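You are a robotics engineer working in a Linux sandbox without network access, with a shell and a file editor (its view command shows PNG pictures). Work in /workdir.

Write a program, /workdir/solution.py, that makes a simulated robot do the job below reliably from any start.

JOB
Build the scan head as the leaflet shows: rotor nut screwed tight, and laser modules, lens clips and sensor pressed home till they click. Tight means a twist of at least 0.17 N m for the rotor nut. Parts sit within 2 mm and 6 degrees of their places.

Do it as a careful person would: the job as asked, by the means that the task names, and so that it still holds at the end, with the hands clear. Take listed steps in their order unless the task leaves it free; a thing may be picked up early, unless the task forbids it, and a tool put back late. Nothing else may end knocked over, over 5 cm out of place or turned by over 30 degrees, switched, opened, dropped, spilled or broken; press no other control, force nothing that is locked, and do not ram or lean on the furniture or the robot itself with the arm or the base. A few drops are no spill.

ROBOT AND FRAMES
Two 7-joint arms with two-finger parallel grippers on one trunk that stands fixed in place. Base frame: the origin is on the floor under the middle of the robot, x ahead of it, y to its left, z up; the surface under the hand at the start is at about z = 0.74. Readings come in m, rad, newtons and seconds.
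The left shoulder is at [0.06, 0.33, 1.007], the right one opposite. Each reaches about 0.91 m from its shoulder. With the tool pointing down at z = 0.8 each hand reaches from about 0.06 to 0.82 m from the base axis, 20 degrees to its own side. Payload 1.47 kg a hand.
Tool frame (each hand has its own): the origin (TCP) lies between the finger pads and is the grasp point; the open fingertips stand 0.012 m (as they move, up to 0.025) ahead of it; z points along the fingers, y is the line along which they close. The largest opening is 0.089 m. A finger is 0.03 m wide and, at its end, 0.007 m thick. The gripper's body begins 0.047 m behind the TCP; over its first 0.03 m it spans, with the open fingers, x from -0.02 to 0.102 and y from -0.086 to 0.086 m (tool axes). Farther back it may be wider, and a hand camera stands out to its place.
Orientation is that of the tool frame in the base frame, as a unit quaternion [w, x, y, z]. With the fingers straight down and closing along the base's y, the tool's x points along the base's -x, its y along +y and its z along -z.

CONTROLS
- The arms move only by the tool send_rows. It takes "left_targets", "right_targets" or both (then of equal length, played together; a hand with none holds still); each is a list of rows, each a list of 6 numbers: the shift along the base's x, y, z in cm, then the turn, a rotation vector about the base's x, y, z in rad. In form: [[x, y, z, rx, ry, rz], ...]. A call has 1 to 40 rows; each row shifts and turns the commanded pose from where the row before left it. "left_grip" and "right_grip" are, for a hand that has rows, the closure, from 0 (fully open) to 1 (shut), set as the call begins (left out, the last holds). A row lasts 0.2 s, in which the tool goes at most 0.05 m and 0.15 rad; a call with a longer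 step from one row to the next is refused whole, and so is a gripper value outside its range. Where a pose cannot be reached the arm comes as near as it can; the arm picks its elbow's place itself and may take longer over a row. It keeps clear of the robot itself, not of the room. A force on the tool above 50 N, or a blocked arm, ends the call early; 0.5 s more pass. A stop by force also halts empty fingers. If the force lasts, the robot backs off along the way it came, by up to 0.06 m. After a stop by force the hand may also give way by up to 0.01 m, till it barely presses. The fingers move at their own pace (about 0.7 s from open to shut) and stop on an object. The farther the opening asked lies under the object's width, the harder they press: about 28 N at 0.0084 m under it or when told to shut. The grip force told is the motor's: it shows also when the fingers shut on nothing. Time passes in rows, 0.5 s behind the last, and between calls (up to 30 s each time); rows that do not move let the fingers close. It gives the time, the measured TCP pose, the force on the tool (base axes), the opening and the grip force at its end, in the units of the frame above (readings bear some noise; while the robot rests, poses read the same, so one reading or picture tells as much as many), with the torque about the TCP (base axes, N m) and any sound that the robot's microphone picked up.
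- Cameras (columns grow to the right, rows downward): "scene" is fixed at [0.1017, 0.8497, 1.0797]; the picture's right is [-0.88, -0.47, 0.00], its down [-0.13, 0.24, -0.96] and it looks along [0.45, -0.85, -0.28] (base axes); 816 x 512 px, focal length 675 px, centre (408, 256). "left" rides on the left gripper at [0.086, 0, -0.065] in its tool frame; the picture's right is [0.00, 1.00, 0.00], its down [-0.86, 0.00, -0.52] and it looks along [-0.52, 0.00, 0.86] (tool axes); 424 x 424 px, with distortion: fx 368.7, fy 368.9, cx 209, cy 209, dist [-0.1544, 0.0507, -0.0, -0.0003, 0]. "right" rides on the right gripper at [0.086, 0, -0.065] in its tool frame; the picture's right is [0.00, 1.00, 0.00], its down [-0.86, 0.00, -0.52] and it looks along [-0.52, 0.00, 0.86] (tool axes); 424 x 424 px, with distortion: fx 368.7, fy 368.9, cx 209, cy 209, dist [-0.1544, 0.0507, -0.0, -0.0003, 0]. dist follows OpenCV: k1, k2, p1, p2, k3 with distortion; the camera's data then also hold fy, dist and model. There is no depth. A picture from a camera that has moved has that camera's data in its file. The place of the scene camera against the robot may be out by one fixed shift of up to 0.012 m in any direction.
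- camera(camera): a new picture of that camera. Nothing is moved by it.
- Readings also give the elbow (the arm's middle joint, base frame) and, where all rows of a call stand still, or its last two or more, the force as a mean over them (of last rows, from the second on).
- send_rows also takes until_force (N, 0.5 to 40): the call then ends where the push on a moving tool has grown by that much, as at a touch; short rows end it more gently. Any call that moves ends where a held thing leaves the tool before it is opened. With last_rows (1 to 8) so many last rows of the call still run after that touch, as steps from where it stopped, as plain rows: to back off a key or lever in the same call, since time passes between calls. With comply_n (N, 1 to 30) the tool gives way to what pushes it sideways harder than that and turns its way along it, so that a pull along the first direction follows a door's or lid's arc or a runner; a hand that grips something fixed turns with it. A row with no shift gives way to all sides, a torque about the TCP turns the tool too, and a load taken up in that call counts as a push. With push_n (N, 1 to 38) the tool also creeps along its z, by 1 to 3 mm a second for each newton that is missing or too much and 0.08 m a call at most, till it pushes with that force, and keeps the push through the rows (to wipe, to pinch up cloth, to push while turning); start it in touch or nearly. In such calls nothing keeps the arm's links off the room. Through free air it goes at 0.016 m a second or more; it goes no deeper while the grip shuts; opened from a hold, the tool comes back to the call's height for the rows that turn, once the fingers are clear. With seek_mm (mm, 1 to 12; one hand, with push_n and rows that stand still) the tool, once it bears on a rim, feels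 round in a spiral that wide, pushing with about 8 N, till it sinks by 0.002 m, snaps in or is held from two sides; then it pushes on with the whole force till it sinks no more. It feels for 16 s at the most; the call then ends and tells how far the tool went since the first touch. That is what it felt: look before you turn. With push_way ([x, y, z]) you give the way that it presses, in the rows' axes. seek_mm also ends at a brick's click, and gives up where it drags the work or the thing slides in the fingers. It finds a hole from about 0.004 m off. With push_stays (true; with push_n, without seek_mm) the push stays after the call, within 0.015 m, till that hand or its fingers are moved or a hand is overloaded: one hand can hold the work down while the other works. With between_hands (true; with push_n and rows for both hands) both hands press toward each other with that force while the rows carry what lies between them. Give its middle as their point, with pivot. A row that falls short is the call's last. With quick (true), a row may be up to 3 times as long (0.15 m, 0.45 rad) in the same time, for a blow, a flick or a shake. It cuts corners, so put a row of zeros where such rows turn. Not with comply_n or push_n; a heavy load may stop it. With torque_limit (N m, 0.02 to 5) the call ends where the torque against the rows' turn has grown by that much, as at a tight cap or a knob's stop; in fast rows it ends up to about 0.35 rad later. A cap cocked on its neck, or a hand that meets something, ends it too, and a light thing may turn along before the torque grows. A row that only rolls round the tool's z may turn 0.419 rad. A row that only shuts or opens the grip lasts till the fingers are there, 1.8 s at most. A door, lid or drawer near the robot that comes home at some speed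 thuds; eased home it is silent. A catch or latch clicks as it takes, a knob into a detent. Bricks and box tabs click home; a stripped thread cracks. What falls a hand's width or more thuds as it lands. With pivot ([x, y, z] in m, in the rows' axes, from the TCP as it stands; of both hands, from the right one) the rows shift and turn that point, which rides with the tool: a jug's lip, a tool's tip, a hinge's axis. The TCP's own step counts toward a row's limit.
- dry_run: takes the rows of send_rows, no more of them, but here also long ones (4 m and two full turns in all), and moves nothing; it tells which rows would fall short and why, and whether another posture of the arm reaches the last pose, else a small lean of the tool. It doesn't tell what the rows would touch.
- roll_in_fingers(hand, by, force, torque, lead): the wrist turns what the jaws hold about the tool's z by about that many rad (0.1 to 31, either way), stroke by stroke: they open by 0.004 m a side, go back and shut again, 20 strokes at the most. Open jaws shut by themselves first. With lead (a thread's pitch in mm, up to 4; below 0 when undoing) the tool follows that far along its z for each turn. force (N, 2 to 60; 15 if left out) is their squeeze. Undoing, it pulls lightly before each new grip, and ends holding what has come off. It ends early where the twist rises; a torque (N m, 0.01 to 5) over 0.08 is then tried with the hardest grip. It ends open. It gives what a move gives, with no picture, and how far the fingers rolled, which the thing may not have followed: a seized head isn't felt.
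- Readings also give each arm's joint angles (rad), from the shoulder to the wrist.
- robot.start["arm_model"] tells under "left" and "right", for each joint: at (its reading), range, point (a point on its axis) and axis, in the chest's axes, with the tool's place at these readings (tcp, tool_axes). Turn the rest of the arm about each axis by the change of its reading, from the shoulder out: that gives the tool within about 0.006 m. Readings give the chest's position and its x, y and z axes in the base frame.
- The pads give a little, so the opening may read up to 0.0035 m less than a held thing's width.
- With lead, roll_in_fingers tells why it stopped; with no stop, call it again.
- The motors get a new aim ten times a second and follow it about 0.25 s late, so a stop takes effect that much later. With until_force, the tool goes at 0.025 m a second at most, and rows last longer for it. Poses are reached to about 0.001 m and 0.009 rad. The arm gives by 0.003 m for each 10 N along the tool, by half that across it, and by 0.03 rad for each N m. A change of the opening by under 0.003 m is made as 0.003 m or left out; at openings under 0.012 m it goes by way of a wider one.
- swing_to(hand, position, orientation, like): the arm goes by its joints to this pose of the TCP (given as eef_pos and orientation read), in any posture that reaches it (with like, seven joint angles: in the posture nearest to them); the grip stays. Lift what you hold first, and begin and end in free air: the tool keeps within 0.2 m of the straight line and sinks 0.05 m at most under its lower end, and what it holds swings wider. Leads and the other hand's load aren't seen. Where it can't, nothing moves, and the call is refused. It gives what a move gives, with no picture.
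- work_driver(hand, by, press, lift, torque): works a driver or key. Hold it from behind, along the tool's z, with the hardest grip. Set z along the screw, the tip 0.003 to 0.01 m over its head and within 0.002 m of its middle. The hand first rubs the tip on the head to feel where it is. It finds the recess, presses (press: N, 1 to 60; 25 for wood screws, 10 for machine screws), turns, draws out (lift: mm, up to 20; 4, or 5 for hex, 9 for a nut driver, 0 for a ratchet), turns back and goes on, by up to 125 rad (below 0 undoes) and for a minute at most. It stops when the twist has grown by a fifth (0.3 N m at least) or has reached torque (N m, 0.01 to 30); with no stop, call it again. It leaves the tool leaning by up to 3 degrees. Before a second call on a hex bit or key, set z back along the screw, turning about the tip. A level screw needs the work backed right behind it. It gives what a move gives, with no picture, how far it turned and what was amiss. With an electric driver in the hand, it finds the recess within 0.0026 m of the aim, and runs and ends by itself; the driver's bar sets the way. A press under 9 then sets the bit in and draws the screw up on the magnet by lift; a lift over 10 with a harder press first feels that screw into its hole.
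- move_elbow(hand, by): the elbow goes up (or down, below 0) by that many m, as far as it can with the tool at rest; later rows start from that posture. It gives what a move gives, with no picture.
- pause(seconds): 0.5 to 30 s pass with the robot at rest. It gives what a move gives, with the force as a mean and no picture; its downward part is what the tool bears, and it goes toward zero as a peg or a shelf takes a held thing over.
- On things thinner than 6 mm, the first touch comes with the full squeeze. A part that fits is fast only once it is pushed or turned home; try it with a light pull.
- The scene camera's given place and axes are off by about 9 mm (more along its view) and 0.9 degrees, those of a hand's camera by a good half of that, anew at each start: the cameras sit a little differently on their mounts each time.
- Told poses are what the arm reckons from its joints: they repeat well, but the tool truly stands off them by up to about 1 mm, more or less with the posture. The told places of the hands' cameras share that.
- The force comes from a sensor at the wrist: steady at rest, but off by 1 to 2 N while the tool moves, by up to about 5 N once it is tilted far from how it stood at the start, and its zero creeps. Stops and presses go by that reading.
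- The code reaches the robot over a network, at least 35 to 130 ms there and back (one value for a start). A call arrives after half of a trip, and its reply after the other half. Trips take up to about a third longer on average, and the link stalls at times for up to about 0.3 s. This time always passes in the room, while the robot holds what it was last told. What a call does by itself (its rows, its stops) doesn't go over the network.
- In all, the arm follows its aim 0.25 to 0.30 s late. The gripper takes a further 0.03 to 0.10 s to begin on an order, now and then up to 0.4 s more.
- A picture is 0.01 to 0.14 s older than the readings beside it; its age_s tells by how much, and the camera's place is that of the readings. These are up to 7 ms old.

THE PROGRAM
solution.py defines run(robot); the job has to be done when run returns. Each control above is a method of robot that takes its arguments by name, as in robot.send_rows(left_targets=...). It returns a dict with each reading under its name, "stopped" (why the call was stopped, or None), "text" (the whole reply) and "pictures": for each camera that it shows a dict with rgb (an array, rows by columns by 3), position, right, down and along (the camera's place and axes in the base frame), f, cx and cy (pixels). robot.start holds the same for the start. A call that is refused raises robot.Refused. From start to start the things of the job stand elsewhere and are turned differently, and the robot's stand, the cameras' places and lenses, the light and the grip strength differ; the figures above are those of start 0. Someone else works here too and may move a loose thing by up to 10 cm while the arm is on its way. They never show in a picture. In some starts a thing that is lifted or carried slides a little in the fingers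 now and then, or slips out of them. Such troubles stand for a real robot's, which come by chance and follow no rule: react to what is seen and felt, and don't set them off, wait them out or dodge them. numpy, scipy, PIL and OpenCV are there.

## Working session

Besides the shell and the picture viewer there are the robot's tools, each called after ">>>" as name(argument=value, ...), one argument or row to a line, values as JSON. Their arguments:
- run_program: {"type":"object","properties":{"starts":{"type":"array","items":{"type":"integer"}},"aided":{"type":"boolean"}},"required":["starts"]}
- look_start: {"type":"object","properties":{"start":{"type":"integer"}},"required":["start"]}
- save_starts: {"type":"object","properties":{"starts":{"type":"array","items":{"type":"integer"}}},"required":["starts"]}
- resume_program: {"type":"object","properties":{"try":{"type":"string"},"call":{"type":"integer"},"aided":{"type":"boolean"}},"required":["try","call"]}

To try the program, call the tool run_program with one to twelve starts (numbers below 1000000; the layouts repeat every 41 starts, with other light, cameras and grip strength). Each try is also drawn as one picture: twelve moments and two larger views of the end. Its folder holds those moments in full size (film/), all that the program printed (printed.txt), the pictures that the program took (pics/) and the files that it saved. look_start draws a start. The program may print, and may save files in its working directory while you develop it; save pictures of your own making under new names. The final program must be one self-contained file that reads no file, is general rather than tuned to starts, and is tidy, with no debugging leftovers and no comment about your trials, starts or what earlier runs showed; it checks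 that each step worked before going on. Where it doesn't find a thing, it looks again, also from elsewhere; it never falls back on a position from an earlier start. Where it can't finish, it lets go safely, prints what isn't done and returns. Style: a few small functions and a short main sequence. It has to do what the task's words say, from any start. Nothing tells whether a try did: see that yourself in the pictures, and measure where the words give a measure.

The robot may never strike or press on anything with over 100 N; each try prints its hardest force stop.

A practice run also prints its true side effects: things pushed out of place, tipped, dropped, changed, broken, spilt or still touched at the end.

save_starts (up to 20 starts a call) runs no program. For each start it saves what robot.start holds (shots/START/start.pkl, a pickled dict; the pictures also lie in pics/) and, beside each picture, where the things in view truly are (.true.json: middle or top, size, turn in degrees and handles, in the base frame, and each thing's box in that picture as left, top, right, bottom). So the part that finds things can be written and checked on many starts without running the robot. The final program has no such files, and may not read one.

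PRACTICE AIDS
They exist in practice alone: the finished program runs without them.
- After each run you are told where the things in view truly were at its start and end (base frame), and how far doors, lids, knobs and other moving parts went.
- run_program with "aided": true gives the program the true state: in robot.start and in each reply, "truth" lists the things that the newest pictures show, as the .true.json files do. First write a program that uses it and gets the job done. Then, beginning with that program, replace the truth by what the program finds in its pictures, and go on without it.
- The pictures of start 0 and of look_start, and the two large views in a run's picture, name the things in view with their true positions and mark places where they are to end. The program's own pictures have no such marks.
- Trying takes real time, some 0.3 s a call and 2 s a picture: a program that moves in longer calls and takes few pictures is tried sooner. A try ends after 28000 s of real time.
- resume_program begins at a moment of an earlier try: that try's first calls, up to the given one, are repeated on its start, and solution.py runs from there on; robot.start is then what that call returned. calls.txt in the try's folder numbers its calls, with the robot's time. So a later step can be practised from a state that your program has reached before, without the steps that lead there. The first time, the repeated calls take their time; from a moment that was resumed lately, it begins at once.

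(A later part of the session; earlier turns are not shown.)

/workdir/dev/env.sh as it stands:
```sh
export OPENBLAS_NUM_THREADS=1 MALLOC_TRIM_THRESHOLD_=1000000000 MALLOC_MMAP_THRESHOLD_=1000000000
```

>>> run_program(
  starts=[27,28,29,30,31,32],
  aided=true,
)

```text
start 27: the program ran to its end; ended at 2876 s after 1106 calls; force stops 0; side effects: none; picture: runs/025_start27/film.png
truly, at the start (base frame, m): collimator lens middle [0.499, 0.24, 0.756], turned 147.0 degrees; beam mirror middle [0.662, 0.237, 0.757], turned -16.0 degrees; collimator lens middle [0.34, -0.053, 0.756], turned -2.0 degrees; beam mirror middle [0.533, 0.181, 0.757], turned 161.0 degrees; collimator lens middle [0.664, 0.103, 0.756], turned -40.0 degrees; beam mirror middle [0.607, 0.252, 0.757], turned 113.0 degrees; collimator lens middle [0.388, 0.29, 0.756], turned 104.0 degrees; beam mirror middle [0.358, -0.014, 0.757], turned 156.0 degrees; polygon mirror middle [0.351, -0.389, 0.746], turned -78.0 degrees; clamp ring middle [0.34, -0.173, 0.744], turned 172.0 degrees; long scan lens middle [0.613, -0.27, 0.753], turned 10.0 degrees; laser module middle [0.355, 0.362, 0.75], turned -14.0 degrees; laser module middle [0.371, 0.221, 0.75], turned 88.0 degrees; laser module middle [0.606, 0.2, 0.75], turned 5.0 degrees; laser module middle [0.444, 0.313, 0.75], turned -133.0 degrees; rotor nut middle [0.644, -0.347, 0.748], turned 112.0 degrees
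truly, at the end (base frame, m): collimator lens middle [0.49, 0.065, 0.77], turned -90.0 degrees; beam mirror middle [0.545, 0.065, 0.771], turned -45.0 degrees; collimator lens middle [0.49, -0.035, 0.77], turned -90.0 degrees; beam mirror middle [0.545, 0.015, 0.771], turned -45.0 degrees; collimator lens middle [0.49, 0.115, 0.77], turned 90.0 degrees; beam mirror middle [0.545, 0.115, 0.771], turned -45.0 degrees; collimator lens middle [0.49, 0.015, 0.77], turned -90.0 degrees; beam mirror middle [0.545, -0.035, 0.771], turned -45.0 degrees; polygon mirror middle [0.562, -0.125, 0.774], turned -180.0 degrees; clamp ring middle [0.562, -0.125, 0.784], turned -68.0 degrees; long scan lens middle [0.52, -0.13, 0.767], turned -82.0 degrees; laser module middle [0.432, -0.035, 0.769], turned -90.0 degrees; laser module middle [0.432, 0.065, 0.769], turned -90.0 degrees; laser module middle [0.432, 0.115, 0.769], turned -90.0 degrees; laser module middle [0.432, 0.015, 0.769], turned -91.0 degrees; rotor nut middle [0.562, -0.125, 0.796], turned -139.0 degrees
Stopped: a long scan lens could not be put in. Not put in: long scan lens, lens clip, lens clip, sensor
seated [4, 4, 4, 1, 1, 1, 0, 0, 0] real 3014

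start 28: the program ran to its end; ended at 2698 s after 1138 calls; force stops 0; side effects: none; picture: runs/025_start28/film.png
truly, at the start (base frame, m): collimator lens middle [0.345, -0.061, 0.756], turned -65.0 degrees; beam mirror middle [0.513, 0.222, 0.757], turned 173.0 degrees; collimator lens middle [0.678, -0.032, 0.756], turned -144.0 degrees; beam mirror middle [0.587, 0.125, 0.757], turned 165.0 degrees; collimator lens middle [0.602, 0.179, 0.756], turned -87.0 degrees; beam mirror middle [0.684, 0.221, 0.757], turned -96.0 degrees; collimator lens middle [0.333, -0.01, 0.756], turned 180.0 degrees; beam mirror middle [0.684, 0.055, 0.757], turned 149.0 degrees; polygon mirror middle [0.385, -0.343, 0.746], turned -25.0 degrees; clamp ring middle [0.462, -0.362, 0.744], turned -16.0 degrees; long scan lens middle [0.386, -0.449, 0.753], turned 58.0 degrees; laser module middle [0.492, 0.155, 0.75], turned -65.0 degrees; laser module middle [0.746, 0.226, 0.75], turned -154.0 degrees; laser module middle [0.35, 0.146, 0.75], turned -125.0 degrees; laser module middle [0.398, 0.28, 0.75], turned -61.0 degrees; rotor nut middle [0.656, -0.13, 0.748], turned -77.0 degrees
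truly, at the end (base frame, m): collimator lens middle [0.49, -0.085, 0.77], turned 90.0 degrees; beam mirror middle [0.545, -0.034, 0.771], turned -45.0 degrees; collimator lens middle [0.49, -0.035, 0.77], turned 90.0 degrees; beam mirror middle [0.544, 0.065, 0.771], turned -45.0 degrees; collimator lens middle [0.49, 0.065, 0.77], turned 90.0 degrees; beam mirror middle [0.545, -0.085, 0.771], turned -45.0 degrees; collimator lens middle [0.49, 0.015, 0.77], turned -90.0 degrees; beam mirror middle [0.545, 0.015, 0.771], turned -45.0 degrees; polygon mirror middle [0.562, -0.174, 0.774], turned -135.0 degrees; clamp ring middle [0.562, -0.175, 0.784], turned 85.0 degrees; long scan lens middle [0.386, -0.449, 0.753], turned 58.0 degrees; laser module middle [0.432, 0.065, 0.769], turned -90.0 degrees; laser module middle [0.432, -0.035, 0.769], turned -89.0 degrees; laser module middle [0.432, -0.085, 0.769], turned -90.0 degrees; laser module middle [0.431, 0.015, 0.769], turned -90.0 degrees; rotor nut middle [0.562, -0.175, 0.803], turned 52.0 degrees
Stopped: a rotor nut was not found. Not put in: rotor nut, long scan lens, lens clip, lens clip, sensor
seated [4, 4, 4, 1, 1, 0, 0, 0, 0] real 2715

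start 29: the program ran to its end; ended at 2505 s after 1015 calls; force stops 0; side effects: none; picture: runs/025_start29/film.png
truly, at the start (base frame, m): collimator lens middle [0.428, 0.155, 0.756], turned 94.0 degrees; beam mirror middle [0.622, 0.142, 0.757], turned -150.0 degrees; collimator lens middle [0.355, 0.25, 0.756], turned 171.0 degrees; beam mirror middle [0.651, -0.179, 0.757], turned 93.0 degrees; collimator lens middle [0.643, 0.07, 0.756], turned 156.0 degrees; beam mirror middle [0.584, 0.26, 0.757], turned -16.0 degrees; collimator lens middle [0.484, 0.271, 0.756], turned 127.0 degrees; beam mirror middle [0.65, 0.214, 0.757], turned -145.0 degrees; polygon mirror middle [0.338, -0.139, 0.746], turned 60.0 degrees; clamp ring middle [0.685, -0.273, 0.744], turned -159.0 degrees; long scan lens middle [0.381, -0.474, 0.753], turned 79.0 degrees; laser module middle [0.348, 0.132, 0.75], turned -143.0 degrees; laser module middle [0.356, -0.057, 0.75], turned 167.0 degrees; laser module middle [0.48, 0.188, 0.75], turned 68.0 degrees; laser module middle [0.763, 0.212, 0.75], turned -11.0 degrees; rotor nut middle [0.436, -0.326, 0.748], turned 114.0 degrees
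truly, at the end (base frame, m): collimator lens middle [0.49, 0.015, 0.77], turned -90.0 degrees; beam mirror middle [0.545, 0.065, 0.771], turned -45.0 degrees; collimator lens middle [0.49, -0.085, 0.77], turned -90.0 degrees; beam mirror middle [0.545, -0.085, 0.771], turned -45.0 degrees; collimator lens middle [0.49, 0.065, 0.77], turned -90.0 degrees; beam mirror middle [0.545, -0.035, 0.771], turned -45.0 degrees; collimator lens middle [0.49, -0.035, 0.77], turned -90.0 degrees; beam mirror middle [0.545, 0.015, 0.771], turned -45.0 degrees; polygon mirror middle [0.562, -0.175, 0.774], turned 90.0 degrees; clamp ring middle [0.562, -0.175, 0.784], turned -6.0 degrees; long scan lens middle [0.478, -0.17, 0.767], turned 90.0 degrees; laser module middle [0.432, 0.015, 0.769], turned -90.0 degrees; laser module middle [0.432, 0.065, 0.769], turned -90.0 degrees; laser module middle [0.432, -0.035, 0.769], turned -90.0 degrees; laser module middle [0.432, -0.085, 0.769], turned -90.0 degrees; rotor nut middle [0.562, -0.175, 0.796], turned -146.0 degrees
seated [4, 4, 4, 1, 1, 1, 1, 2, 1] real 2729

start 30: the program ran to its end; ended at 1881 s after 807 calls; force stops 0; side effects: none; picture: runs/025_start30/film.png
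truly, at the start (base frame, m): collimator lens middle [0.637, 0.301, 0.756], turned 112.0 degrees; beam mirror middle [0.578, 0.326, 0.757], turned -142.0 degrees; collimator lens middle [0.513, 0.244, 0.756], turned 129.0 degrees; beam mirror middle [0.646, 0.122, 0.757], turned -88.0 degrees; collimator lens middle [0.596, 0.273, 0.756], turned 90.0 degrees; beam mirror middle [0.581, 0.232, 0.757], turned -12.0 degrees; collimator lens middle [0.37, 0.181, 0.756], turned 83.0 degrees; beam mirror middle [0.324, 0.095, 0.757], turned 152.0 degrees; polygon mirror middle [0.661, -0.038, 0.746], turned 84.0 degrees; clamp ring middle [0.776, -0.225, 0.744], turned 164.0 degrees; long scan lens middle [0.419, -0.284, 0.753], turned -84.0 degrees; laser module middle [0.434, 0.321, 0.75], turned 121.0 degrees; laser module middle [0.435, 0.213, 0.75], turned -15.0 degrees; laser module middle [0.361, 0.322, 0.75], turned 11.0 degrees; laser module middle [0.636, 0.196, 0.75], turned 112.0 degrees; rotor nut middle [0.724, -0.233, 0.748], turned -160.0 degrees
truly, at the end (base frame, m): collimator lens middle [0.489, -0.035, 0.77], turned -90.0 degrees; beam mirror middle [0.544, -0.035, 0.771], turned -45.0 degrees; collimator lens middle [0.49, 0.065, 0.77], turned -90.0 degrees; beam mirror middle [0.545, 0.115, 0.771], turned -44.0 degrees; collimator lens middle [0.49, 0.015, 0.77], turned -90.0 degrees; beam mirror middle [0.545, 0.015, 0.771], turned -45.0 degrees; collimator lens middle [0.49, 0.115, 0.77], turned -90.0 degrees; beam mirror middle [0.545, 0.064, 0.771], turned -45.0 degrees; polygon mirror middle [0.561, -0.125, 0.774], turned -135.0 degrees; clamp ring middle [0.561, -0.125, 0.784], turned 102.0 degrees; long scan lens middle [0.478,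 -0.12, 0.767], turned 90.0 degrees; laser module middle [0.432, 0.015, 0.77], turned -89.0 degrees; laser module middle [0.432, 0.115, 0.769], turned -90.0 degrees; laser module middle [0.431, -0.035, 0.769], turned -91.0 degrees; laser module middle [0.432, 0.065, 0.769], turned -90.0 degrees; rotor nut middle [0.561, -0.126, 0.796], turned 178.0 degrees
seated [4, 4, 4, 1, 1, 1, 1, 2, 1] real 1800

start 31: the program ran to its end; ended at 4730 s after 1461 calls; force stops 0; side effects: none; picture: runs/025_start31/film.png
truly, at the start (base frame, m): collimator lens middle [0.597, 0.385, 0.756], turned -162.0 degrees; beam mirror middle [0.559, 0.373, 0.757], turned 100.0 degrees; collimator lens middle [0.444, 0.232, 0.756], turned 99.0 degrees; beam mirror middle [0.758, 0.074, 0.757], turned -93.0 degrees; collimator lens middle [0.405, 0.123, 0.756], turned -157.0 degrees; beam mirror middle [0.407, 0.187, 0.757], turned 69.0 degrees; collimator lens middle [0.724, 0.19, 0.756], turned -101.0 degrees; beam mirror middle [0.716, 0.061, 0.757], turned -9.0 degrees; polygon mirror middle [0.382, -0.031, 0.746], turned -9.0 degrees; clamp ring middle [0.701, -0.031, 0.744], turned 25.0 degrees; long scan lens middle [0.619, -0.267, 0.753], turned 44.0 degrees; laser module middle [0.427, 0.32, 0.75], turned -113.0 degrees; laser module middle [0.587, 0.276, 0.75], turned 123.0 degrees; laser module middle [0.646, 0.253, 0.75], turned 98.0 degrees; laser module middle [0.836, 0.353, 0.75], turned -37.0 degrees; rotor nut middle [0.523, -0.208, 0.748], turned 69.0 degrees
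truly, at the end (base frame, m): beam mirror middle [0.594, 0.014, 0.771], turned -45.0 degrees; polygon mirror middle [0.61, -0.076, 0.774], turned -135.0 degrees; clamp ring middle [0.61, -0.076, 0.784], turned 144.0 degrees; laser module middle [0.481, 0.065, 0.769], turned -90.0 degrees; laser module middle [0.48, 0.015, 0.769], turned -91.0 degrees; rotor nut middle [0.61, -0.076, 0.796], turned 165.0 degrees; lens clip middle [0.525, -0.11, 0.775], turned -91.0 degrees; beam sensor middle [0.465, -0.113, 0.769], turned -91.0 degrees; filter bowl middle [0.53, -0.547, 0.827], turned -90.0 degrees; retaining nut middle [0.53, -0.547, 0.833], turned -90.0 degrees; clogged element middle [0.53, -0.547, 0.798], turned 90.0 degrees; new element middle [0.48, -0.697, 0.766], turned 90.0 degrees
seated [4, 4, 4, 1, 1, 1, 1, 2, 1] real 5135

start 32: the program ran to its end; ended at 2628 s after 954 calls; force stops 0; side effects: none; picture: runs/025_start32/film.png
truly, at the start (base frame, m): collimator lens middle [0.349, 0.04, 0.756], turned 18.0 degrees; beam mirror middle [0.342, 0.29, 0.757], turned 6.0 degrees; collimator lens middle [0.62, 0.184, 0.756], turned -105.0 degrees; beam mirror middle [0.322, 0.159, 0.757], turned 152.0 degrees; collimator lens middle [0.436, 0.232, 0.756], turned 1.0 degrees; beam mirror middle [0.621, 0.235, 0.757], turned 147.0 degrees; collimator lens middle [0.768, 0.287, 0.756], turned 151.0 degrees; beam mirror middle [0.645, 0.047, 0.757], turned -139.0 degrees; polygon mirror middle [0.67, -0.038, 0.746], turned -162.0 degrees; clamp ring middle [0.701, -0.204, 0.744], turned -59.0 degrees; long scan lens middle [0.572, -0.261, 0.753], turned -107.0 degrees; laser module middle [0.414, 0.316, 0.75], turned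 -160.0 degrees; laser module middle [0.498, 0.282, 0.75], turned 85.0 degrees; laser module middle [0.676, 0.24, 0.75], turned 82.0 degrees; laser module middle [0.411, 0.185, 0.75], turned 108.0 degrees; rotor nut middle [0.608, -0.344, 0.748], turned -152.0 degrees
truly, at the end (base frame, m): beam mirror middle [0.543, -0.036, 0.771], turned -46.0 degrees; polygon mirror middle [0.559, -0.127, 0.774], turned 134.0 degrees; clamp ring middle [0.559, -0.126, 0.784], turned 40.0 degrees; long scan lens middle [0.476, -0.121, 0.767], turned -91.0 degrees; rotor nut middle [0.559, -0.127, 0.796], turned -155.0 degrees; lens clip middle [0.475, -0.161, 0.775], turned 89.0 degrees; beam sensor middle [0.415, -0.163, 0.769], turned -90.0 degrees; filter bowl middle [0.48, -0.597, 0.827], turned -90.0 degrees; retaining nut middle [0.48, -0.597, 0.833], turned -90.0 degrees; clogged element middle [0.48, -0.597, 0.798], turned 90.0 degrees; new element middle [0.43, -0.747, 0.766], turned 90.0 degrees; vacuum ejector middle [0.495, 0.445, 0.755], turned -90.0 degrees; waste tray middle [0.5, -0.447, 0.757], turned -90.0 degrees; cross arm middle [0.565, 0.575, 0.761], turned -90.0 degrees; cross arm middle [0.565, 0.515, 0.761], turned -90.0 degrees; silencer middle [0.565, 0.445, 0.751], turned -90.0 degrees
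seated [4, 4, 4, 1, 1, 1, 1, 2, 1] real 2992
```

```bash
cd /workdir/dev; . ./env.sh; cat brief.py; grep -n "INJECT" ../runs/025_start*/log.txt; python brief.py 025_start27 | tail -c 5000
```

```text
import sys,re
# brief.py run [from_line] [count]
L=[]
for l in open(f'/workdir/runs/{sys.argv[1]}/log.txt'):
    l=l.strip()
    if l.startswith('step'):
        m=re.search(r"'(left|right)', 'lean', (\d+), (\d+), 'w', ([\d.]+), 'place', (\w+).*at \[(.*?)\] up \[(.*?)\] to \[(.*?)\]",l)
        if not m: L.append('None'); continue
        f=lambda s,n=0:','.join(str(round(float(x),n) if n else round(float(x))) for x in s.split())
        L.append(f"{kind[:5]} {m[1][0]}{m[2]}/{m[3]} w{float(m[4])*1e3:.0f} @{f(m[6])} up{f(m[7],1)}>"+(f"P{m[5]}" if m[5]!='None' else f(m[8])))
    elif re.match(r'> (next_step|way_out)',l): kind=l.split("'")[1]; L+=['WO']*('way_out' in l)
    elif l.startswith('state kept'): L.append('='+l.split()[-1]+'\n')
    elif l.startswith('> review []'): pass
    elif re.search('TROUBLE|LOSE|REFUSED|INJECT|HUNT|NOTRIGHT|left the tool|> review|> search|> making|> drag|Trace|Error',l):
        l=re.sub(r'array|\(|\)|real=.*|TROUBLE |a move was stopped: ','',l); l=re.sub(r'(\d\d)\.\d*',r'\1',l); L.append(re.sub(' +',' ',l)[:100 if 'HUNT' in l else 60])
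out=[]
for l in L:
    if out and out[-1]==l: continue
    out.append(l)
s=' | '.join(out).replace('\n | ','\n').split('\n')
a=int(sys.argv[2]) if len(sys.argv)>2 else 0; n=int(sys.argv[3]) if len(sys.argv)>3 else 1500
for x in s[a:]:
    if re.search('[A-Z]{4}|None|stopped|missed',x): print(x[:n])
../runs/025_start27/log.txt:39:   INJECT drop beam mirror [544.79 114.23 790.17]
../runs/025_start27/log.txt:191:   INJECT drop collimator lens [464.26 169.06 823.37]
../runs/025_start27/log.txt:346:   INJECT drop laser module [519.84 204.59 829.47]
../runs/025_start27/log.txt:543:   INJECT drop long scan lens [ 478.1  -120.44  809.72]
../runs/025_start28/log.txt:484:   INJECT drop rotor nut [ 562.13 -174.66  830.69]
../runs/025_start29/log.txt:375:   INJECT drop polygon mirror [ 563.06 -174.09  829.87]
../runs/025_start29/log.txt:448:   INJECT drop clamp ring [ 627.63 -295.42  790.25]
../runs/025_start29/log.txt:550:   INJECT drop long scan lens [ 478.6  -169.9   810.19]
../runs/025_start29/log.txt:631:   INJECT drop lens clip [ 546.84 -274.9   813.17]
../runs/025_start29/log.txt:700:   INJECT drop sensor [ 478.05 -177.64  833.06]
../runs/025_start30/log.txt:364:   INJECT drop polygon mirror [ 561.75 -125.31  830.84]
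../runs/025_start30/log.txt:430:   INJECT drop clamp ring [ 634.78 -299.11  790.18]
../runs/025_start30/log.txt:473:   INJECT drop rotor nut [ 561.75 -125.83  830.16]
../runs/025_start30/log.txt:566:   INJECT drop lens clip [ 461.16 -251.75  797.02]
../runs/025_start30/log.txt:662:   INJECT drop sensor [ 447.61 -247.1   789.67]
../runs/025_start31/log.txt:132:   INJECT drop collimator lens [540.83 164.02 790.  ]
../runs/025_start31/log.txt:337:   INJECT drop laser module [480.8  163.69 809.96]
../runs/025_start31/log.txt:894:   INJECT drop lens clip [ 661.9  -241.02  804.46]
../runs/025_start32/log.txt:179:   INJECT drop laser module [428.45 230.04 870.27]
../runs/025_start32/log.txt:444:   INJECT drop rotor nut [ 562.73 -124.81  829.9 ]
../runs/025_start32/log.txt:534:   INJECT drop long scan lens [ 531.29 -185.    831.  ]
../runs/025_start32/log.txt:602:   INJECT drop lens clip [ 441.35 -237.    796.5 ]
../runs/025_start32/log.txt:732:   INJECT drop sensor [ 554.63 -156.73  833.2 ]
beam  l0/0 w12 @533,181,757 up-0.0,0.0,1.0>P0 | INJECT drop beam mirror [544 114 790] | put_in injected drop | LOSE beam mirror [536 106 807] | HUNT beam mirror 0.09 None None | > search ['beam mirror'] n=91  | beam  l0/0 w12 @606,252,757 up0.0,-0.0,1.0>P0 | =109
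colli l0/0 w24 @388,289,756 up-0.0,0.0,1.0>P2 | INJECT drop collimator lens [464 169 823] | put_in injected drop | LOSE collimator lens [465 175 839] | HUNT collimator lens 0.09 [464, 169, 756 ], [0., 0., 1.], False [-0.12, -0.81, 0. ], 0 | colli l25/65 w14 @465,170,756 up0.0,-0.0,-1.0>450,208,752 | colli l65/25 w14 @436,201,751 up1.0,0.0,-0.0>449,212,740 | colli l0/0 w24 @450,212,756 up-0.0,-0.0,1.0>P2 | =299
laser l0/0 w30 @370,221,750 up1.0,-0.0,-0.0>497,205,750 | laser l65/25 w30 @485,215,750 up1.0,0.0,0.0>434,230,760 | laser l25/65 w20 @424,218,761 up-0.0,1.0,-0.0>520,205,740 | INJECT drop laser module [519 204 829] | set_down injected drop | LOSE laser module [502 207 845] | HUNT laser module 0.09 [519, 205, 755 ], [0., 0., 1.], False [ 0.17, -1.58, 0. ], 0 | laser l0/0 w20 @519,206,755 up0.0,0.0,1.0>P1 | =432
long  r0/0 w24 @612,-271,753 up-0.0,-0.0,1.0>P0 | INJECT drop long scan lens [ 478 -120 809] | put_in injected drop | LOSE long scan lens [ 471 -103 822] | HUNT long scan lens 0.09 [ 519, -130, 766], [ 0., -0., 1.], True [-0.31, -0.98, -0.57], 180 | LOSE long scan lens [ 519 -130 766] | HUNT long scan lens 0.025 [ 519, -131, 766 ], [-0. , -0.02, 1. ], True [-0.21, -1.18, -0.6 ], 180 | WO | None | > making_room ['long scan lens'] n=655  | WO | None | LOSE long scan lens [ 519 -131 766 ] | HUNT long scan lens 0.025 [ 519, -131, 766], [-0. , -0.01, 1. ], True [-0.22, -1.19, -0.61], 180 | WO | None | > making_room ['long scan lens'] n=671  | WO | None | LOSE long scan lens [ 519 -131 766] | HUNT long scan lens 0.025 [ 519, -131, 766], [-0. , -0.01, 1. ], True [-0.27, -1.21, -0.62], 180 | WO | None | > making_room ['long scan lens'] n=687  | WO | None | LOSE long scan lens [ 519 -131 766] | HUNT long scan lens 0.025 [ 519, -131 , 766], [-0. , -0.01, 1. ], True [-0.23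, -1.2 , -0.62], 180 | WO | None | > making_room ['long scan lens'] n=703  | WO | None | LOSE long scan lens [ 519 -131 766] | HUNT long scan lens 0.025 [ 519, -131, 766 ], [-0. , -0.01, 1. ], True [-0.27, -1.18, -0.7 ], 180 | WO | None | > making_room ['long scan lens'] n=719  | WO | None | LOSE long scan lens [ 519 -131 766 ] | HUNT long scan lens 0.025 [ 519, -131, 766], [-0. , -0.01, 1. ], True [-0.28, -1.18, -0.71], 180 | WO | None | > making_room ['long scan lens'] n=735  | WO | None | LOSE long scan lens [ 519 -
```

```bash
cd /workdir/dev; . ./env.sh; grep -n -A22 "INJECT drop rotor" ../runs/025_start28/log.txt | cut -c1-220
```

```text
484:   INJECT drop rotor nut [ 562.13 -174.66  830.69]
485-   #576 send r 2 {'right_grip': 0.61} t=1144 p=[ 542.6 -155.8  857.9] F=[ 0.5  0.1 -0.7] M=[-0.01  0.04 -0.01] w=35.5  
486-   TROUBLE put_in a move was stopped: injected drop
487-  > recover ['right'] n=576 real=895 cpu=205
488-   #577 send r 1 {'right_grip': 1.0} t=1145 p=[ 542.4 -155.7  858.3] F=[ 0.3  0.1 -0.8] M=[0.   0.02 0.  ] w=0.0  
489-   #578 send r 1 {'right_grip': 0.62} t=1146 p=[ 542.4 -155.7  858.3] F=[ 0.3  0.1 -0.8] M=[-0.01  0.02  0.  ] w=32.6  
490-   LOSE rotor nut [ 542.41 -155.74  838.29]
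491-   > hunt ['rotor nut'] n=579 real=896 cpu=205
492-    fit[plate_seen] pic#593 share=0.94/712 moved=[ 0.27  0.53  0.39  0.09 -0.04 -0.06] 
493-    fit[plate_seen] pic#593 share=0.91/895 moved=[ 0.12  0.39 -0.58  0.    0.05  0.06] 
494-    fit[plate_seen] pic#593 share=0.97/646 moved=[-0.28 -0.05 -0.2  -0.01  0.09 -0.01] 
495-    fit[plate_seen] pic#593 share=0.94/721 moved=[-0.24  0.07 -0.48 -0.05 -0.01 -0.02] 
496-    fallen views=4 ev=0.6 -0.0 share=1.00
497-    HUNT rotor nut 0.09 None None
498-  > review [] n=593 real=924 cpu=212
499-   fit[plate_seen] pic#607 share=0.98/950 moved=[-0.22  0.2  -0.3   0.05  0.11 -0.07] 
500-   fit[plate_seen] pic#607 share=0.97/1008 moved=[-0.05  0.4  -0.48 -0.01  0.    0.04] 
501-   fit[plate_seen] pic#607 share=0.97/1069 moved=[-0.53  0.01 -0.26  0.03  0.02 -0.05] 
502-   fit[plate_seen] pic#607 share=0.97/1109 moved=[-0.17  0.15  0.26 -0.04 -0.04 -0.05] 
503-   fit[sits_right] pic#607 share=0.93/262 moved=[-0.19  0.36 -0.14  0.6  -0.64 -0.12] truth-prior=[-0.56  0.   -0.53] tilt=0 yaw=-45.0
504-   fit[sits_right] pic#607 share=0.89/229 moved=[ 0.31  0.41  0.01  1.42 -0.65  0.1 ] truth-prior=[-0.56 -0.04 -0.46] tilt=0 yaw=90.0
505-  > search ['rotor nut'] n=607 real=938 cpu=215
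506-   > hunt ['rotor nut'] n=609 real=974 cpu=229
```

```bash
cd /workdir/dev; . ./env.sh; cat t31.py t32.py t30.py stats.py; for s in 29 30 31 32; do echo == $s; python brief.py 025_start$s 0 1300; done
```

```text
from lib import *
import re
def hunts(run):
    E=events(run); L=open(f'/workdir/runs/{run}/log.txt').read().split('\n'); out=[]
    cams={e['n']:e for e in E if e['call']=='camera'}; fits=[e for e in E if e['call']=='fit' and e['caller']=='plate_seen']
    for i,l in enumerate(L):
        m=re.match(r" *> hunt \['(.*)'\] n=(\d+)",l)
        if not m: continue
        j=next(j for j in range(i,len(L)) if 'HUNT' in L[j]); pics=[int(re.search(r'pic#(\d+)',x)[1]) for x in L[i:j] if 'fit[plate_seen]' in x]
        if len(pics)<2: continue
        out.append(dict(run=run,kind=m[1],n=int(m[2]),reach=float(re.search(r' (0\.\d+) ',L[j])[1]),line=L[j].strip(),cams=[cams[p] for p in cams if int(m[2])<p<=pics[0]],fits=[f for f in fits if f['pic']==pics[0]]))
    return out
def setup(h):
    views=[]; plate=h['fits'][0]['T0']
    for c,f in zip(h['cams'],h['fits']):
        v=View(c['pic'],f['width'],inv(f['told'])@f['cam'])
        if f['share']>.6: v.T=plate@inv(f['T'])@v.T
        views.append(v)
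    spot=np.mean([v.told[:3,3]+.25*v.told[:3,2] for v in views],0)
    scene=[(BASE_PLATE,plate)]+[(MODELS[n],T) for n,T in h['fits'][0]['others']]
    S=pickle.load(open(f"/workdir/runs/{h['run']}/states.pkl",'rb')); st=S[min(S)]
    return views,spot,scene,[(FURNITURE,plate)]+[(LEAFLET,T) for T in st['leaflets']]
def zoom(v,c,r=.03,px=200):
    u=v.project(np.array(c)); rp=r*v.f/norm(c-v.eye); z=px/2/rp
    return cv2.warpAffine(np.clip(v.rgb,0,255).astype('u1'),np.array([[z,0,px/2-z*u[0]],[0,z,px/2-z*u[1]]]),(px,px),flags=cv2.INTER_CUBIC)
if __name__=='__main__':
    ims=[]
    for run,n,c,r in (('024_start21',790,(.4618,-.1753,.758),.025),('024_start25',None,(.554,-.055,.758),.025),('024_start22',610,(.56,-.294,.756),.04),('024_start26',None,(.612,-.123,.774),.04),('024_start24',-1,(.692,-.218,.747),.03)):
        H=hunts(run); name={'024_start25':'clamp','024_start26':'polygon','024_start24':'lens clip'}.get(run)
        h=next(h for h in H if h['n']==n or name and h['kind'].startswith(name)); views=setup(h)[0]
        ims+=[zoom(v,np.array(c),r,220) for v in views]
    mont(ims,4)
from t31 import *
def show(h,top=4):
    views,spot,scene,furn=setup(h); k=KIND[h['kind']]; t=time.time()
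    F=fallen_poses(views,k,spot,h['reach'],scene,furn)
    print(h['run'],h['n'],h['kind'],h['reach'],'spot',(spot*1e3).round(),round(time.time()-t),'s')
    for f in F[:top]: print('    ev %.1f share %.2f/%d'%(f.evidence,f.share,f.expected),(apply(f.T,k.middle)*1e3).round(),f.T[2,:3].round(2))
    return F
if __name__=='__main__':
  for run,name,idx in (('024_start21','clamp',(0,1,2)),('024_start24','lens clip',(0,1)),('024_start23','lens clip',(0,)),('024_start26','laser',(3,4)),('024_start21','collim',(0,)),('024_start24','sensor',(0,1))):
    H=[h for h in hunts(run) if h['kind'].startswith(name)]
    for i in idx: show(H[i],5)
# Monte Carlo: dropped parts touching obstacles -> is there any hold?
from lib import *
rng=np.random.default_rng(int(sys.argv[1])); res={}
for run in sys.argv[2:]:
  S=pickle.load(open(f'/workdir/runs/{run}/states.pkl','rb')); arms,b=state(run,min(S))
  for k in KINDS:
    L=b.loose(k)
    if not L: continue
    p=L[0]; r=b.relief(p)
    if k in (MIRROR,LASER,CLIP,SENSOR,COLLIMATOR,POLYGON):
      for trial in range(12 if k is LASER else 4):
        while True:
            p.T=spare_poses(k,(k.rests+k.falls)[:5],b.plate,r,int(rng.integers(1e6)))[0][0]
            a=rng.uniform(0,7); d=np.array([np.cos(a),np.sin(a),0])*MM; hit=False
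            for i in range(90):
                if r.room(apply(pose(d)@p.T,k.outline)+Z*.001,0)<0: hit=True; break
                p.T=pose(d)@p.T
            if hit and apply(inv(b.plate),p.middle)[1]>-.19: break
        P=apply(pose(d)@p.T,k.outline); q=P[r.room(P[:,None]+Z*.001,0).argmin()]; ql=apply(inv(b.plate),q)
        what='plate' if abs(ql[0])<.17 and abs(ql[1])<.11 else 'part' if any(norm((o.middle-q)[:2])<o.kind.radius+.002 for o in b.parts if o is not p) else 'furn'
        c=hold_costs(arms,odd_holds(k),p.T[None],r,0.7).min(); c0=hold_costs(arms,holds(k),p.T[None],r).min()
        res.setdefault((k.name,what),[]).append('.' if np.isfinite(c0) else 'o' if c<1.2 else 's' if np.isfinite(c) else 'X')
    for i,q in enumerate(L[:len(k.seats)]): q.T=b.plate@k.seats[i]; q.place=i
for k in sorted(res): print(k,''.join(sorted(res[k])))
import sys,re,glob,collections
tot=collections.Counter(); dr=collections.Counter()
for d in sorted(glob.glob('/workdir/runs/0[2-9]*_start*')):
    if int(d.split('/')[-1][:3])<int(sys.argv[1]): continue
    try: L=[l.strip() for l in open(d+'/log.txt')]
    except: continue
    cur=None; n=0; k=[]
    for l in L:
        if re.match(r'> (next_step|way_out)',l): kind=l.split("'")[1]
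        m=re.search(r"step \('(left|right)', 'lean', (\d+), (\d+), 'w', ([\d.]+), 'place', (\w+)",l)
        if m: cur=(kind[:6],f'w{float(m[4])*1e3:.0f}','flip' if abs(int(m[2])-int(m[3]))>20 else 'flat')
        if re.match(r'> (put_in|set_down)',l) and cur: tot[cur]+=1; n+=1; last=cur; cur=None
        if ('left the tool' in l and l.startswith('#')) or 'slipped out' in l and 'TROUBLE' in l and 'put_in' in l or 'slipped out' in l and 'set_down' in l: dr[last]+=1; k.append('/'.join(last)+':'+(l.split()[1] if l[0]=='#' else 'x'))
    print(d.split('/')[-1],n,k)
for c in sorted(tot): print(c,tot[c],dr[c])
== 29
laser r25/65 w30 @356,-57,750 up1.0,0.0,0.0>609,161,760 | pick a laser module doesn't lie as it seemed to | LOSE laser module [355 -56 750] | HUNT laser module 0.025 None None | > search ['laser module'] n=209  | laser r25/65 w30 @343,22,750 up1.0,0.0,0.0>609,161,760 | laser l25/65 w20 @610,175,761 up-0.0,1.0,0.0>649,157,740 | laser l0/0 w20 @649,157,755 up0.0,-0.0,1.0>P0 | =266
laser l24/65 w30 @348,131,749 up1.0,0.0,0.0>528,272,760 | laser l65/25 w20 @518,262,761 up-0.0,1.0,0.0>561,214,740 | #303 send l 2 {'until_force': 8} t=550 p=[557 225 839] F=[0. | set_down stopped in row 2 left hand: the held thing left the | LOSE laser module [560 214 816] | HUNT laser module 0.09 [588, 182, 755 ], [0., 0., 1.], False [ 0.99, -1.06, 0. ], 0 | laser l0/0 w20 @588,184,755 up0.0,0.0,1.0>P1 | =330
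polyg r0/0 w50 @338,-139,746 up-0.0,0.0,1.0>P0 | INJECT drop polygon mirror [ 563 -174 829] | put_in injected drop | LOSE polygon mirror [ 542 -155 836] | HUNT polygon mirror 0.09 [ 562, -174, 774], [-0. , -0.01, 1. ], True [0.61, 0.54, 0.28], 0 | LOSE polygon mirror [ 562 -174 774] | HUNT polygon mirror 0.025 [ 562, -174, 774], [0. , 0.01, 1. ], True [0.64, 0.57, 0.33], 0 | WO | polyg r0/0 w50 @563,-174,774 up0.0,0.0,1.0>627,-350,740 | polyg r0/0 w50 @628,-349,746 up-0.0,-0.0,1.0>P0 | =542
None | WO | clamp r15/15 w26 @685,-273,744 up0.0,0.0,1.0>627,-295,740 | INJECT drop clamp ring [ 627 -295 790] | set_down injected drop | LOSE clamp ring [ 619 -300 793 ] | HUNT clamp ring 0.09 [ 625, -293, 744], [ 0.12, -0.04, 0.99], True [0.02, 0.33, 0.29], 0 | LOSE clamp ring [ 625 -293 744] | HUNT clamp ring 0.025 [ 625, -293, 744], [0.15, 0.01, 0.99], True [0.12, 0.27, 0.59], 0 | WO | clamp r8/7 w26 @625,-294,745 up0.1,0.0,1.0>647,-298,742 | #579 send_rows REFUSED row 1 steps farther than a row can; n | pick row 1 steps farther than a row can; nothing moved | LOSE clamp ring [ 625 -293 744] | HUNT clamp ring 0.025 [ 625, -293, 744], [0.14, 0.01, 0.99], True [0.06, 0.31, 0.49], 0 | WO | clamp r8/0 w26 @625,-294,744 up0.1,0.0,1.0>627,-325,740 | clamp r0/0 w26 @627,-326,744 up-0.0,0.0,1.0>P0 | =619
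long  r0/0 w24 @381,-474,753 up-0.0,0.0,1.0>P0 | INJECT drop long scan lens [ 478 -169 810] | put_in injected drop | LOSE long scan lens [ 479 -158 823] | HUNT long scan lens 0.09 [ 478, -168, 781], [ 0.35, -0. , 0.94], True [ 0.47, 0.37, -0.41], 21 | LOSE long scan lens [ 478 -168 781] | HUNT long scan lens 0.025 [ 478, -168 , 781], [ 0.35, -0. , 0.94], True [ 0.42, 0.4 , -0.37], 21 | WO | long  r5/15 w24 @478,-169,782 up0.3,-0.0,0.9>449,-302,740 | long  r0/0 w24 @449,-302,753 up0.0,-0.0,1.0>P0 | =722
lens  r25/65 w30 @547,-300,747 up1.0,-0.0,-0.0>600,-361,740 | #732 swing_to REFUSED it found no way there; nothing moved { | lens  r0/0 w30 @600,-361,749 up-0.0,-0.0,1.0>P1 | INJECT drop lens clip [ 546 -274 813] | put_in injected drop | LOSE lens clip [ 564 -270 821] | HUNT lens clip 0.09 [ 549, -274, 748 ], [0., 0., 1.], False [-12, -99, -25 ], 0 | lens  r0/0 w30 @550,-274,749 up-0.0,-0.0,1.0>P1 | =775
senso r25/65 w18 @359,-243,749 up1.0,0.0,-0.0>601,252,740 | INJECT drop sensor [ 478 -177 833] | set_down injected drop | LOSE sensor [ 486 -177 839] | HUNT sensor 0.09 None None | LOSE sensor [ 422 -402 748] | > search ['sensor'] n=843  | HUNT sensor 0.1 None None | HUNT sensor 0.1 [ 448, -224, 744], [-1. , -0. , 0.01], True [-29, -54, -22], 0 | LOSE sensor [ 448 -224 744] | HUNT sensor 0.025 [ 450, -224, 745], [-1. , 0.03, -0. ], True [-27, -54, -21], 0 | WO | None | > making_room ['sensor'] n=907  | WO | None | LOSE sensor [ 450 -224 745] | HUNT sensor 0.025 [ 449, -224, 744], [-1., 0., 0.], True [-28, -54, -22], 0 | WO | None | > making_room ['sensor'] n=916  | WO | None | LOSE sensor [ 449 -224 744] | HUNT sensor 0.025 None None | > search ['sensor'] n=925  | HUNT sensor 0.1 [ 478, -193, 791], [ 0.73, -0.66, 0.14], True [ 0.92, -23, 24], 0 | LOSE sensor [ 478 -193 791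] | HUNT sensor 0.025 [ 478 , -193, 790], [ 0.75, -0.64, 0.16], True [ 0.9 , -23, 23], 0 | WO | senso r10/0 w30 @479,-193,791 up0.8,-0.6,0.2>458,-289,748 | senso r20/25 w30 @467,-301,748 up0.7,-0.7,0.0>521,-347,749 | senso r25/65 w18 @508,-355,749 up0.0,-1.0,0.0>477,-363,740 | senso r0/0 w18 @477,-363,755 up-0.0,0.0,1.0>P0 | =1012
== 30
polyg r0/0 w50 @660,-39,746 up0.0,-0.0,1.0>P0 | INJECT drop polygon mirror [ 561 -125 830] | put_in injected drop | LOSE polygon mirror [ 558 -129 836] | HUNT polygon mirror 0.09 [ 561, -125, 773], [ 0., -0., 1.], True [-0.59, -0.82, -0.02], 0 | LOSE polygon mirror [ 561 -125 773] | HUNT polygon mirror 0.025 [ 561, -125, 773], [-0., -0., 1.], True [-0.58, -0.83, -0.07], 0 | WO | polyg r0/0 w50 @561,-126,774 up-0.0,-0.0,1.0>623,-264,740 | polyg r0/0 w50 @624,-263,746 up-0.0,-0.0,1.0>P0 | =500
None | WO | clamp r15/15 w26 @775,-225,744 up0.0,-0.0,1.0>635,-299,740 | INJECT drop clamp ring [ 634 -299 790] | set_down injected drop | LOSE clamp ring [ 649 -301 794] | HUNT clamp ring 0.09 [ 674, -281, 743], [0., 0., 1.], False [-0.56, -0.77, -0.15], 0 | clamp r0/0 w26 @674,-282,744 up0.0,0.0,1.0>P0 | =539
rotor r0/0 w23 @724,-233,748 up0.0,0.0,1.0>P0 | INJECT drop rotor nut [ 561 -125 830] | put_in injected drop | LOSE rotor nut [ 568 -110 838] | HUNT rotor nut 0.09 [576, -28, 760], [ 0.07, -0.22, 0.97], True [ 0.89, -2.23, -1.07], 0 | LOSE rotor nut [576 -28 760] | HUNT rotor nut 0.025 [577, -26, 761], [0.2 , 0.04, 0.98], True [ 1.26, -0.43, -0.68], 0 | WO | rotor r5/15 w23 @577,-26,761 up0.2,0.0,1.0>630,-246,740 | rotor r0/0 w23 @630,-247,748 up0.0,0.0,1.0>P0 | =629
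lens  r0/0 w30 @670,-145,747 up1.0,0.0,-0.0>461,-251,747 | INJECT drop lens clip [ 461 -251 797] | set_down injected drop | LOSE lens clip [ 458 -247 796] | HUNT lens clip 0.09 [ 499, -269, 746 ], [1., 0., 0.], False [ 21, -149, -20 ], 0 | lens  l65/25 w30 @498,-271,747 up1.0,0.0,-0.0>425,-267,740 | lens  r0/0 w30 @424,-267,749 up0.0,0.0,1.0>P1 | =711
senso r25/65 w18 @546,-313,749 up1.0,0.0,0.0>457,-337,740 | senso r0/0 w18 @457,-337,755 up-0.0,0.0,1.0>P0 | INJECT drop sensor [ 447 -247 789] | put_in injected drop | LOSE sensor [ 443 -232 804] | HUNT sensor 0.09 [ 447, -247, 755 ], [0., 0., 1.], False [ -30, -127, -12 ], 0 | senso r0/0 w18 @447,-247,755 up0.0,0.0,1.0>P0 | =804
== 31
colli l0/0 w24 @444,232,756 up-0.0,0.0,1.0>P0 | INJECT drop collimator lens [540 164 790 ] | put_in injected drop | LOSE collimator lens [547 190 806 ] | HUNT collimator lens 0.09 [565, 166, 765], [ 1., -0., 0.], True [ 0.26, -0.65, -0.35], 90 | LOSE collimator lens [565 166 765] | HUNT collimator lens 0.025 [565, 166, 765], [1., 0., 0.], True [ 0.29, -0.55, -0.44], 90 | WO | colli l0/0 w32 @565,166,766 up1.0,0.0,0.0>537,223,752 | colli l12/12 w24 @725,191,756 up-0.0,-0.0,1.0>720,158,740 | colli l0/0 w24 @721,158,756 up-0.0,0.0,1.0>P0 | =230
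laser l0/0 w30 @646,254,749 up1.0,-0.0,-0.0>700,286,750 | laser l65/25 w30 @587,276,750 up1.0,-0.0,0.0>554,309,760 | laser l25/65 w20 @569,309,761 up-0.0,1.0,0.0>571,255,740 | laser l0/0 w20 @571,255,755 up0.0,-0.0,1.0>P0 | #342 send l 2 t=760 p=[570 255 850] F=[-0.1 0.3 0.9] M=[-0.0 | put_in stopped in row 2 left hand: the held thing left the t | LOSE laser module [570 255 825] | HUNT laser module 0.09 [594, 232, 761 ], [0., 1., 0.], False [ 0.62, -1.31, 0.4 ], 90 | laser l25/65 w20 @595,235,761 up0.0,1.0,0.0>571,255,740 | laser l0/0 w20 @571,256,755 up0.0,-0.0,1.0>P0 | INJECT drop laser module [480 163 809] | put_in injected drop | LOSE laser module [487 171 825] | HUNT laser module 0.09 None None | > search ['laser module'] n=404  | None | WO | laser l0/0 w43 @427,321,750 up1.0,0.0,0.0>540,310,750 | pick a laser module doesn't lie as it seemed to | LOSE laser module [426 320 750] | HUNT laser module 0.025 None None | > search ['laser module'] n=422  | laser l25/65 w30 @406,368,750 up1.0,0.0,0.0>554,348,760 | laser l0/0 w30 @685,291,749 up1.0,0.0,-0.0>663,276,750 | laser l25/65 w30 @649,270,750 up1.0,0.0,0.0>695,248,760 | laser l25/65 w20 @542,338,761 up-0.0,1.0,-0.0>548,338,740 | laser l0/0 w20 @711,244,762 up-0.0,1.0,0.0>673,296,760 | laser l65/25 w20 @659,290,761 up0.0,1.0,-
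laser l25/65 w20 @471,301,755 up0.0,0.0,-1.0>530,315,760 | pick a laser module doesn't lie as it seemed to | LOSE laser module [470 300 754] | HUNT laser module 0.025 [469, 300, 755 ], [ 0., 0., -1.], False [-0.41, -0.53, 0. ], 180 | laser l25/65 w20 @470,302,755 up0.0,0.0,-1.0>530,315,760 | pick a laser module doesn't lie as it seemed to | LOSE laser module [470 301 754] | HUNT laser module 0.025 [469, 300, 755 ], [ 0., 0., -1.], False [-0.64, -0.77, 0. ], 180 | laser l25/65 w20 @470,302,755 up0.0,0.0,-1.0>530,315,760 | pick a laser module doesn't lie as it seemed to | LOSE laser module [470 301 754] | HUNT laser module 0.025 [469, 300, 755 ], [ 0., 0., -1.], False [-0.39, -0.39, 0. ], 180 | laser l25/65 w20 @470,302,755 up0.0,0.0,-1.0>530,315,760 | pick a laser module doesn't lie as it seemed to | LOSE laser module [469 301 754] | HUNT laser module 0.025 [469, 300, 755 ], [ 0., 0., -1.], False [-0.33, -0.48, 0. ], 180 | laser l25/65 w20 @470,302,755 up0.0,0.0,-1.0>530,315,760 | set_down something is in the way on the bench | LOSE laser module [549 357 761] | > search ['laser module'] n=776  | LOSE laser module [549 356 761 ] | > search ['laser module'] n=782  | LOSE laser module [549 356 761] | > search ['laser module'] n=788  | LOSE laser module [549 356 761] | > search ['lase
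lens  r0/0 w30 @745,-251,747 up1.0,-0.0,0.0>552,-231,747 | INJECT drop lens clip [ 661 -241 804] | set_down injected drop | LOSE lens clip [ 674 -234 804] | HUNT lens clip 0.09 [ 665, -234, 746 ], [1., 0., 0.], False [ 4.53, 1.26, -0.1 ], 90 | lens  r25/65 w30 @661,-237,747 up1.0,0.0,-0.0>461,-256,740 | lens  r0/0 w30 @462,-256,749 up0.0,0.0,1.0>P1 | =1147
lens  l25/65 w30 @414,-320,747 up1.0,0.0,-0.0>555,-224,740 | #1163 swin l 0 t=3491 p=[ 510 -238 831] F=[-0.4 1.2 1.1] M=[ | set_down stopped left hand: the held thing left the tool; th | LOSE lens clip [ 528 -234 808] | HUNT lens clip 0.09 None None | > search ['lens clip'] n=1179  | LOSE beam mirror [ 448 -321 753] | LOSE long scan lens [ 531 -328 751] | LOSE sensor [ 680 -308 748] | HUNT lens clip 0.1 None None | LOSE lens clip [ 627 -157 748] | > search ['lens clip'] n=1228  | LOSE sensor [ 377 -307 749] | LOSE sensor [ 641 -304 748] | LOSE sensor [ 471 -305 748] | LOSE lens clip [ 631 -160 754] | > search ['lens clip'] n=1250  | LOSE sensor [ 471 -305 749] | LOSE sensor [ 652 -305 748] | LOSE lens clip [ 629 -156 748] | > search ['lens clip'] n=1267  | LOSE sensor [ 477 -303 748] | LOSE lens clip [ 629 -155 748] | > search ['lens clip'] n=1280  | LOSE sensor [ 560 -300 748] | LOSE lens clip [ 629 -156 748] | > search ['lens clip'] n=1293  | LOSE sensor [ 478 -303 749] | LOSE lens clip [ 629 -155 748] | > search ['lens clip'] n=1306  | LOSE sensor [ 667 -300 749] | LOSE sensor [ 502 -300 748 ] | HUNT lens clip 0.1 [ 631, -151, 755], [-0. , -0.45, -0.89], True [ 21, -75, -18], 0 | LOSE lens clip [ 631 -151 755] | HUNT lens clip 0.025 [ 631, -151, 755], [ 0.01, 0.44, -0.9 ], Tru
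== 32
LOSE collimator lens [418 152 755] | colli l0/0 w24 @621,184,756 up0.0,0.0,1.0>P0 | =148
laser l25/65 w30 @411,185,750 up1.0,0.0,0.0>429,230,760 | INJECT drop laser module [428 230 870] | set_down injected drop | LOSE laser module [411 223 871] | HUNT laser module 0.09 [411, 220, 761 ], [0., 1., 0.], False [ 0.86, -0.35, 0.4 ], 90 | laser r25/65 w20 @411,221,761 up0.0,1.0,-0.0>345,288,740 | laser l0/0 w20 @346,287,755 up0.0,-0.0,1.0>P0 | =261
rotor r0/0 w23 @608,-344,748 up-0.0,-0.0,1.0>P0 | INJECT drop rotor nut [ 562 -124 829 ] | put_in injected drop | LOSE rotor nut [ 564 -125 838 ] | HUNT rotor nut 0.09 [ 563, -125, 803], [ 0.08, -0.04, 1. ], True [ 2.27, -0.09, 0.11], 0 | LOSE rotor nut [ 563 -125 803] | HUNT rotor nut 0.025 None None | > search ['rotor nut'] n=553  | LOSE sensor [324 313 749] | HUNT rotor nut 0.1 [ 562, -124, 803], [-0.02, 0.06, 1. ], True [1.43, 0.73, 0.19], 0 | LOSE rotor nut [ 562 -124 803] | HUNT rotor nut 0.025 [ 563, -125, 803], [ 0.06, -0.07, 1. ], True [ 2.29, -0.06, 0.38], 0 | WO | rotor r5/0 w23 @563,-125,803 up0.1,-0.1,1.0>656,-316,740 | rotor r0/0 w23 @657,-318,748 up0.0,0.0,1.0>P0 | =631
long  r0/0 w24 @572,-261,753 up-0.0,-0.0,1.0>P0 | INJECT drop long scan lens [ 531 -185 831 ] | put_in injected drop | LOSE long scan lens [ 515 -189 844 ] | HUNT long scan lens 0.09 [ 532, -223, 751 ], [0., 1., 0.], False [ 4.66, 2.04, -0.1 ], 90 | long  l25/65 w26 @528,-225,752 up0.0,1.0,0.0>358,-258,785 | long  r45/45 w24 @352,-248,785 up1.0,-0.0,0.0>426,-266,740 | long  r0/0 w24 @427,-266,753 up0.0,-0.0,1.0>P0 | =714
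lens  r0/0 w30 @353,-61,747 up1.0,0.0,0.0>441,-237,747 | INJECT drop lens clip [ 441 -237 796 ] | set_down injected drop | LOSE lens clip [ 456 -241 796] | HUNT lens clip 0.09 None None | > search ['lens clip'] n=736  | LOSE sensor [ 345 -349 748] | LOSE sensor [ 482 -349 748] | LOSE sensor [ 376 -349 748] | LOSE sensor [ 635 -354 748] | lens  r25/65 w30 @348,-204,747 up1.0,0.0,-0.0>449,-241,740 | lens  r0/0 w30 @450,-241,749 up-0.0,-0.0,1.0>P1 | =789
None | WO | None | > making_room ['lens clip'] n=791  | LOSE sensor [ 441 -348 748] | LOSE sensor [ 382 -351 748] | WO | lens  r0/0 w30 @415,-357,747 up1.0,0.0,0.0>417,-313,747 | lens  r25/65 w30 @426,-316,747 up1.0,0.0,-0.0>411,-305,740 | lens  r0/0 w30 @410,-302,749 up0.0,0.0,1.0>P0 | =843
LOSE sensor [ 408 -162 748] | senso r25/25 w18 @501,-322,749 up1.0,-0.0,0.0>561,-278,749 | senso r25/65 w18 @571,-266,749 up1.0,0.0,0.0>666,-136,740 | INJECT drop sensor [ 554 -156 833 ] | set_down injected drop | LOSE sensor [ 550 -163 843] | HUNT sensor 0.09 None None | LOSE sensor [ 527 -351 749] | senso r0/0 w30 @590,-386,749 up-1.0,-0.0,0.0>441,-261,749 | senso r25/65 w18 @434,-247,749 up-1.0,-0.0,0.0>450,213,740 | senso l0/0 w18 @450,213,755 up0.0,0.0,1.0>P0 | =951
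```

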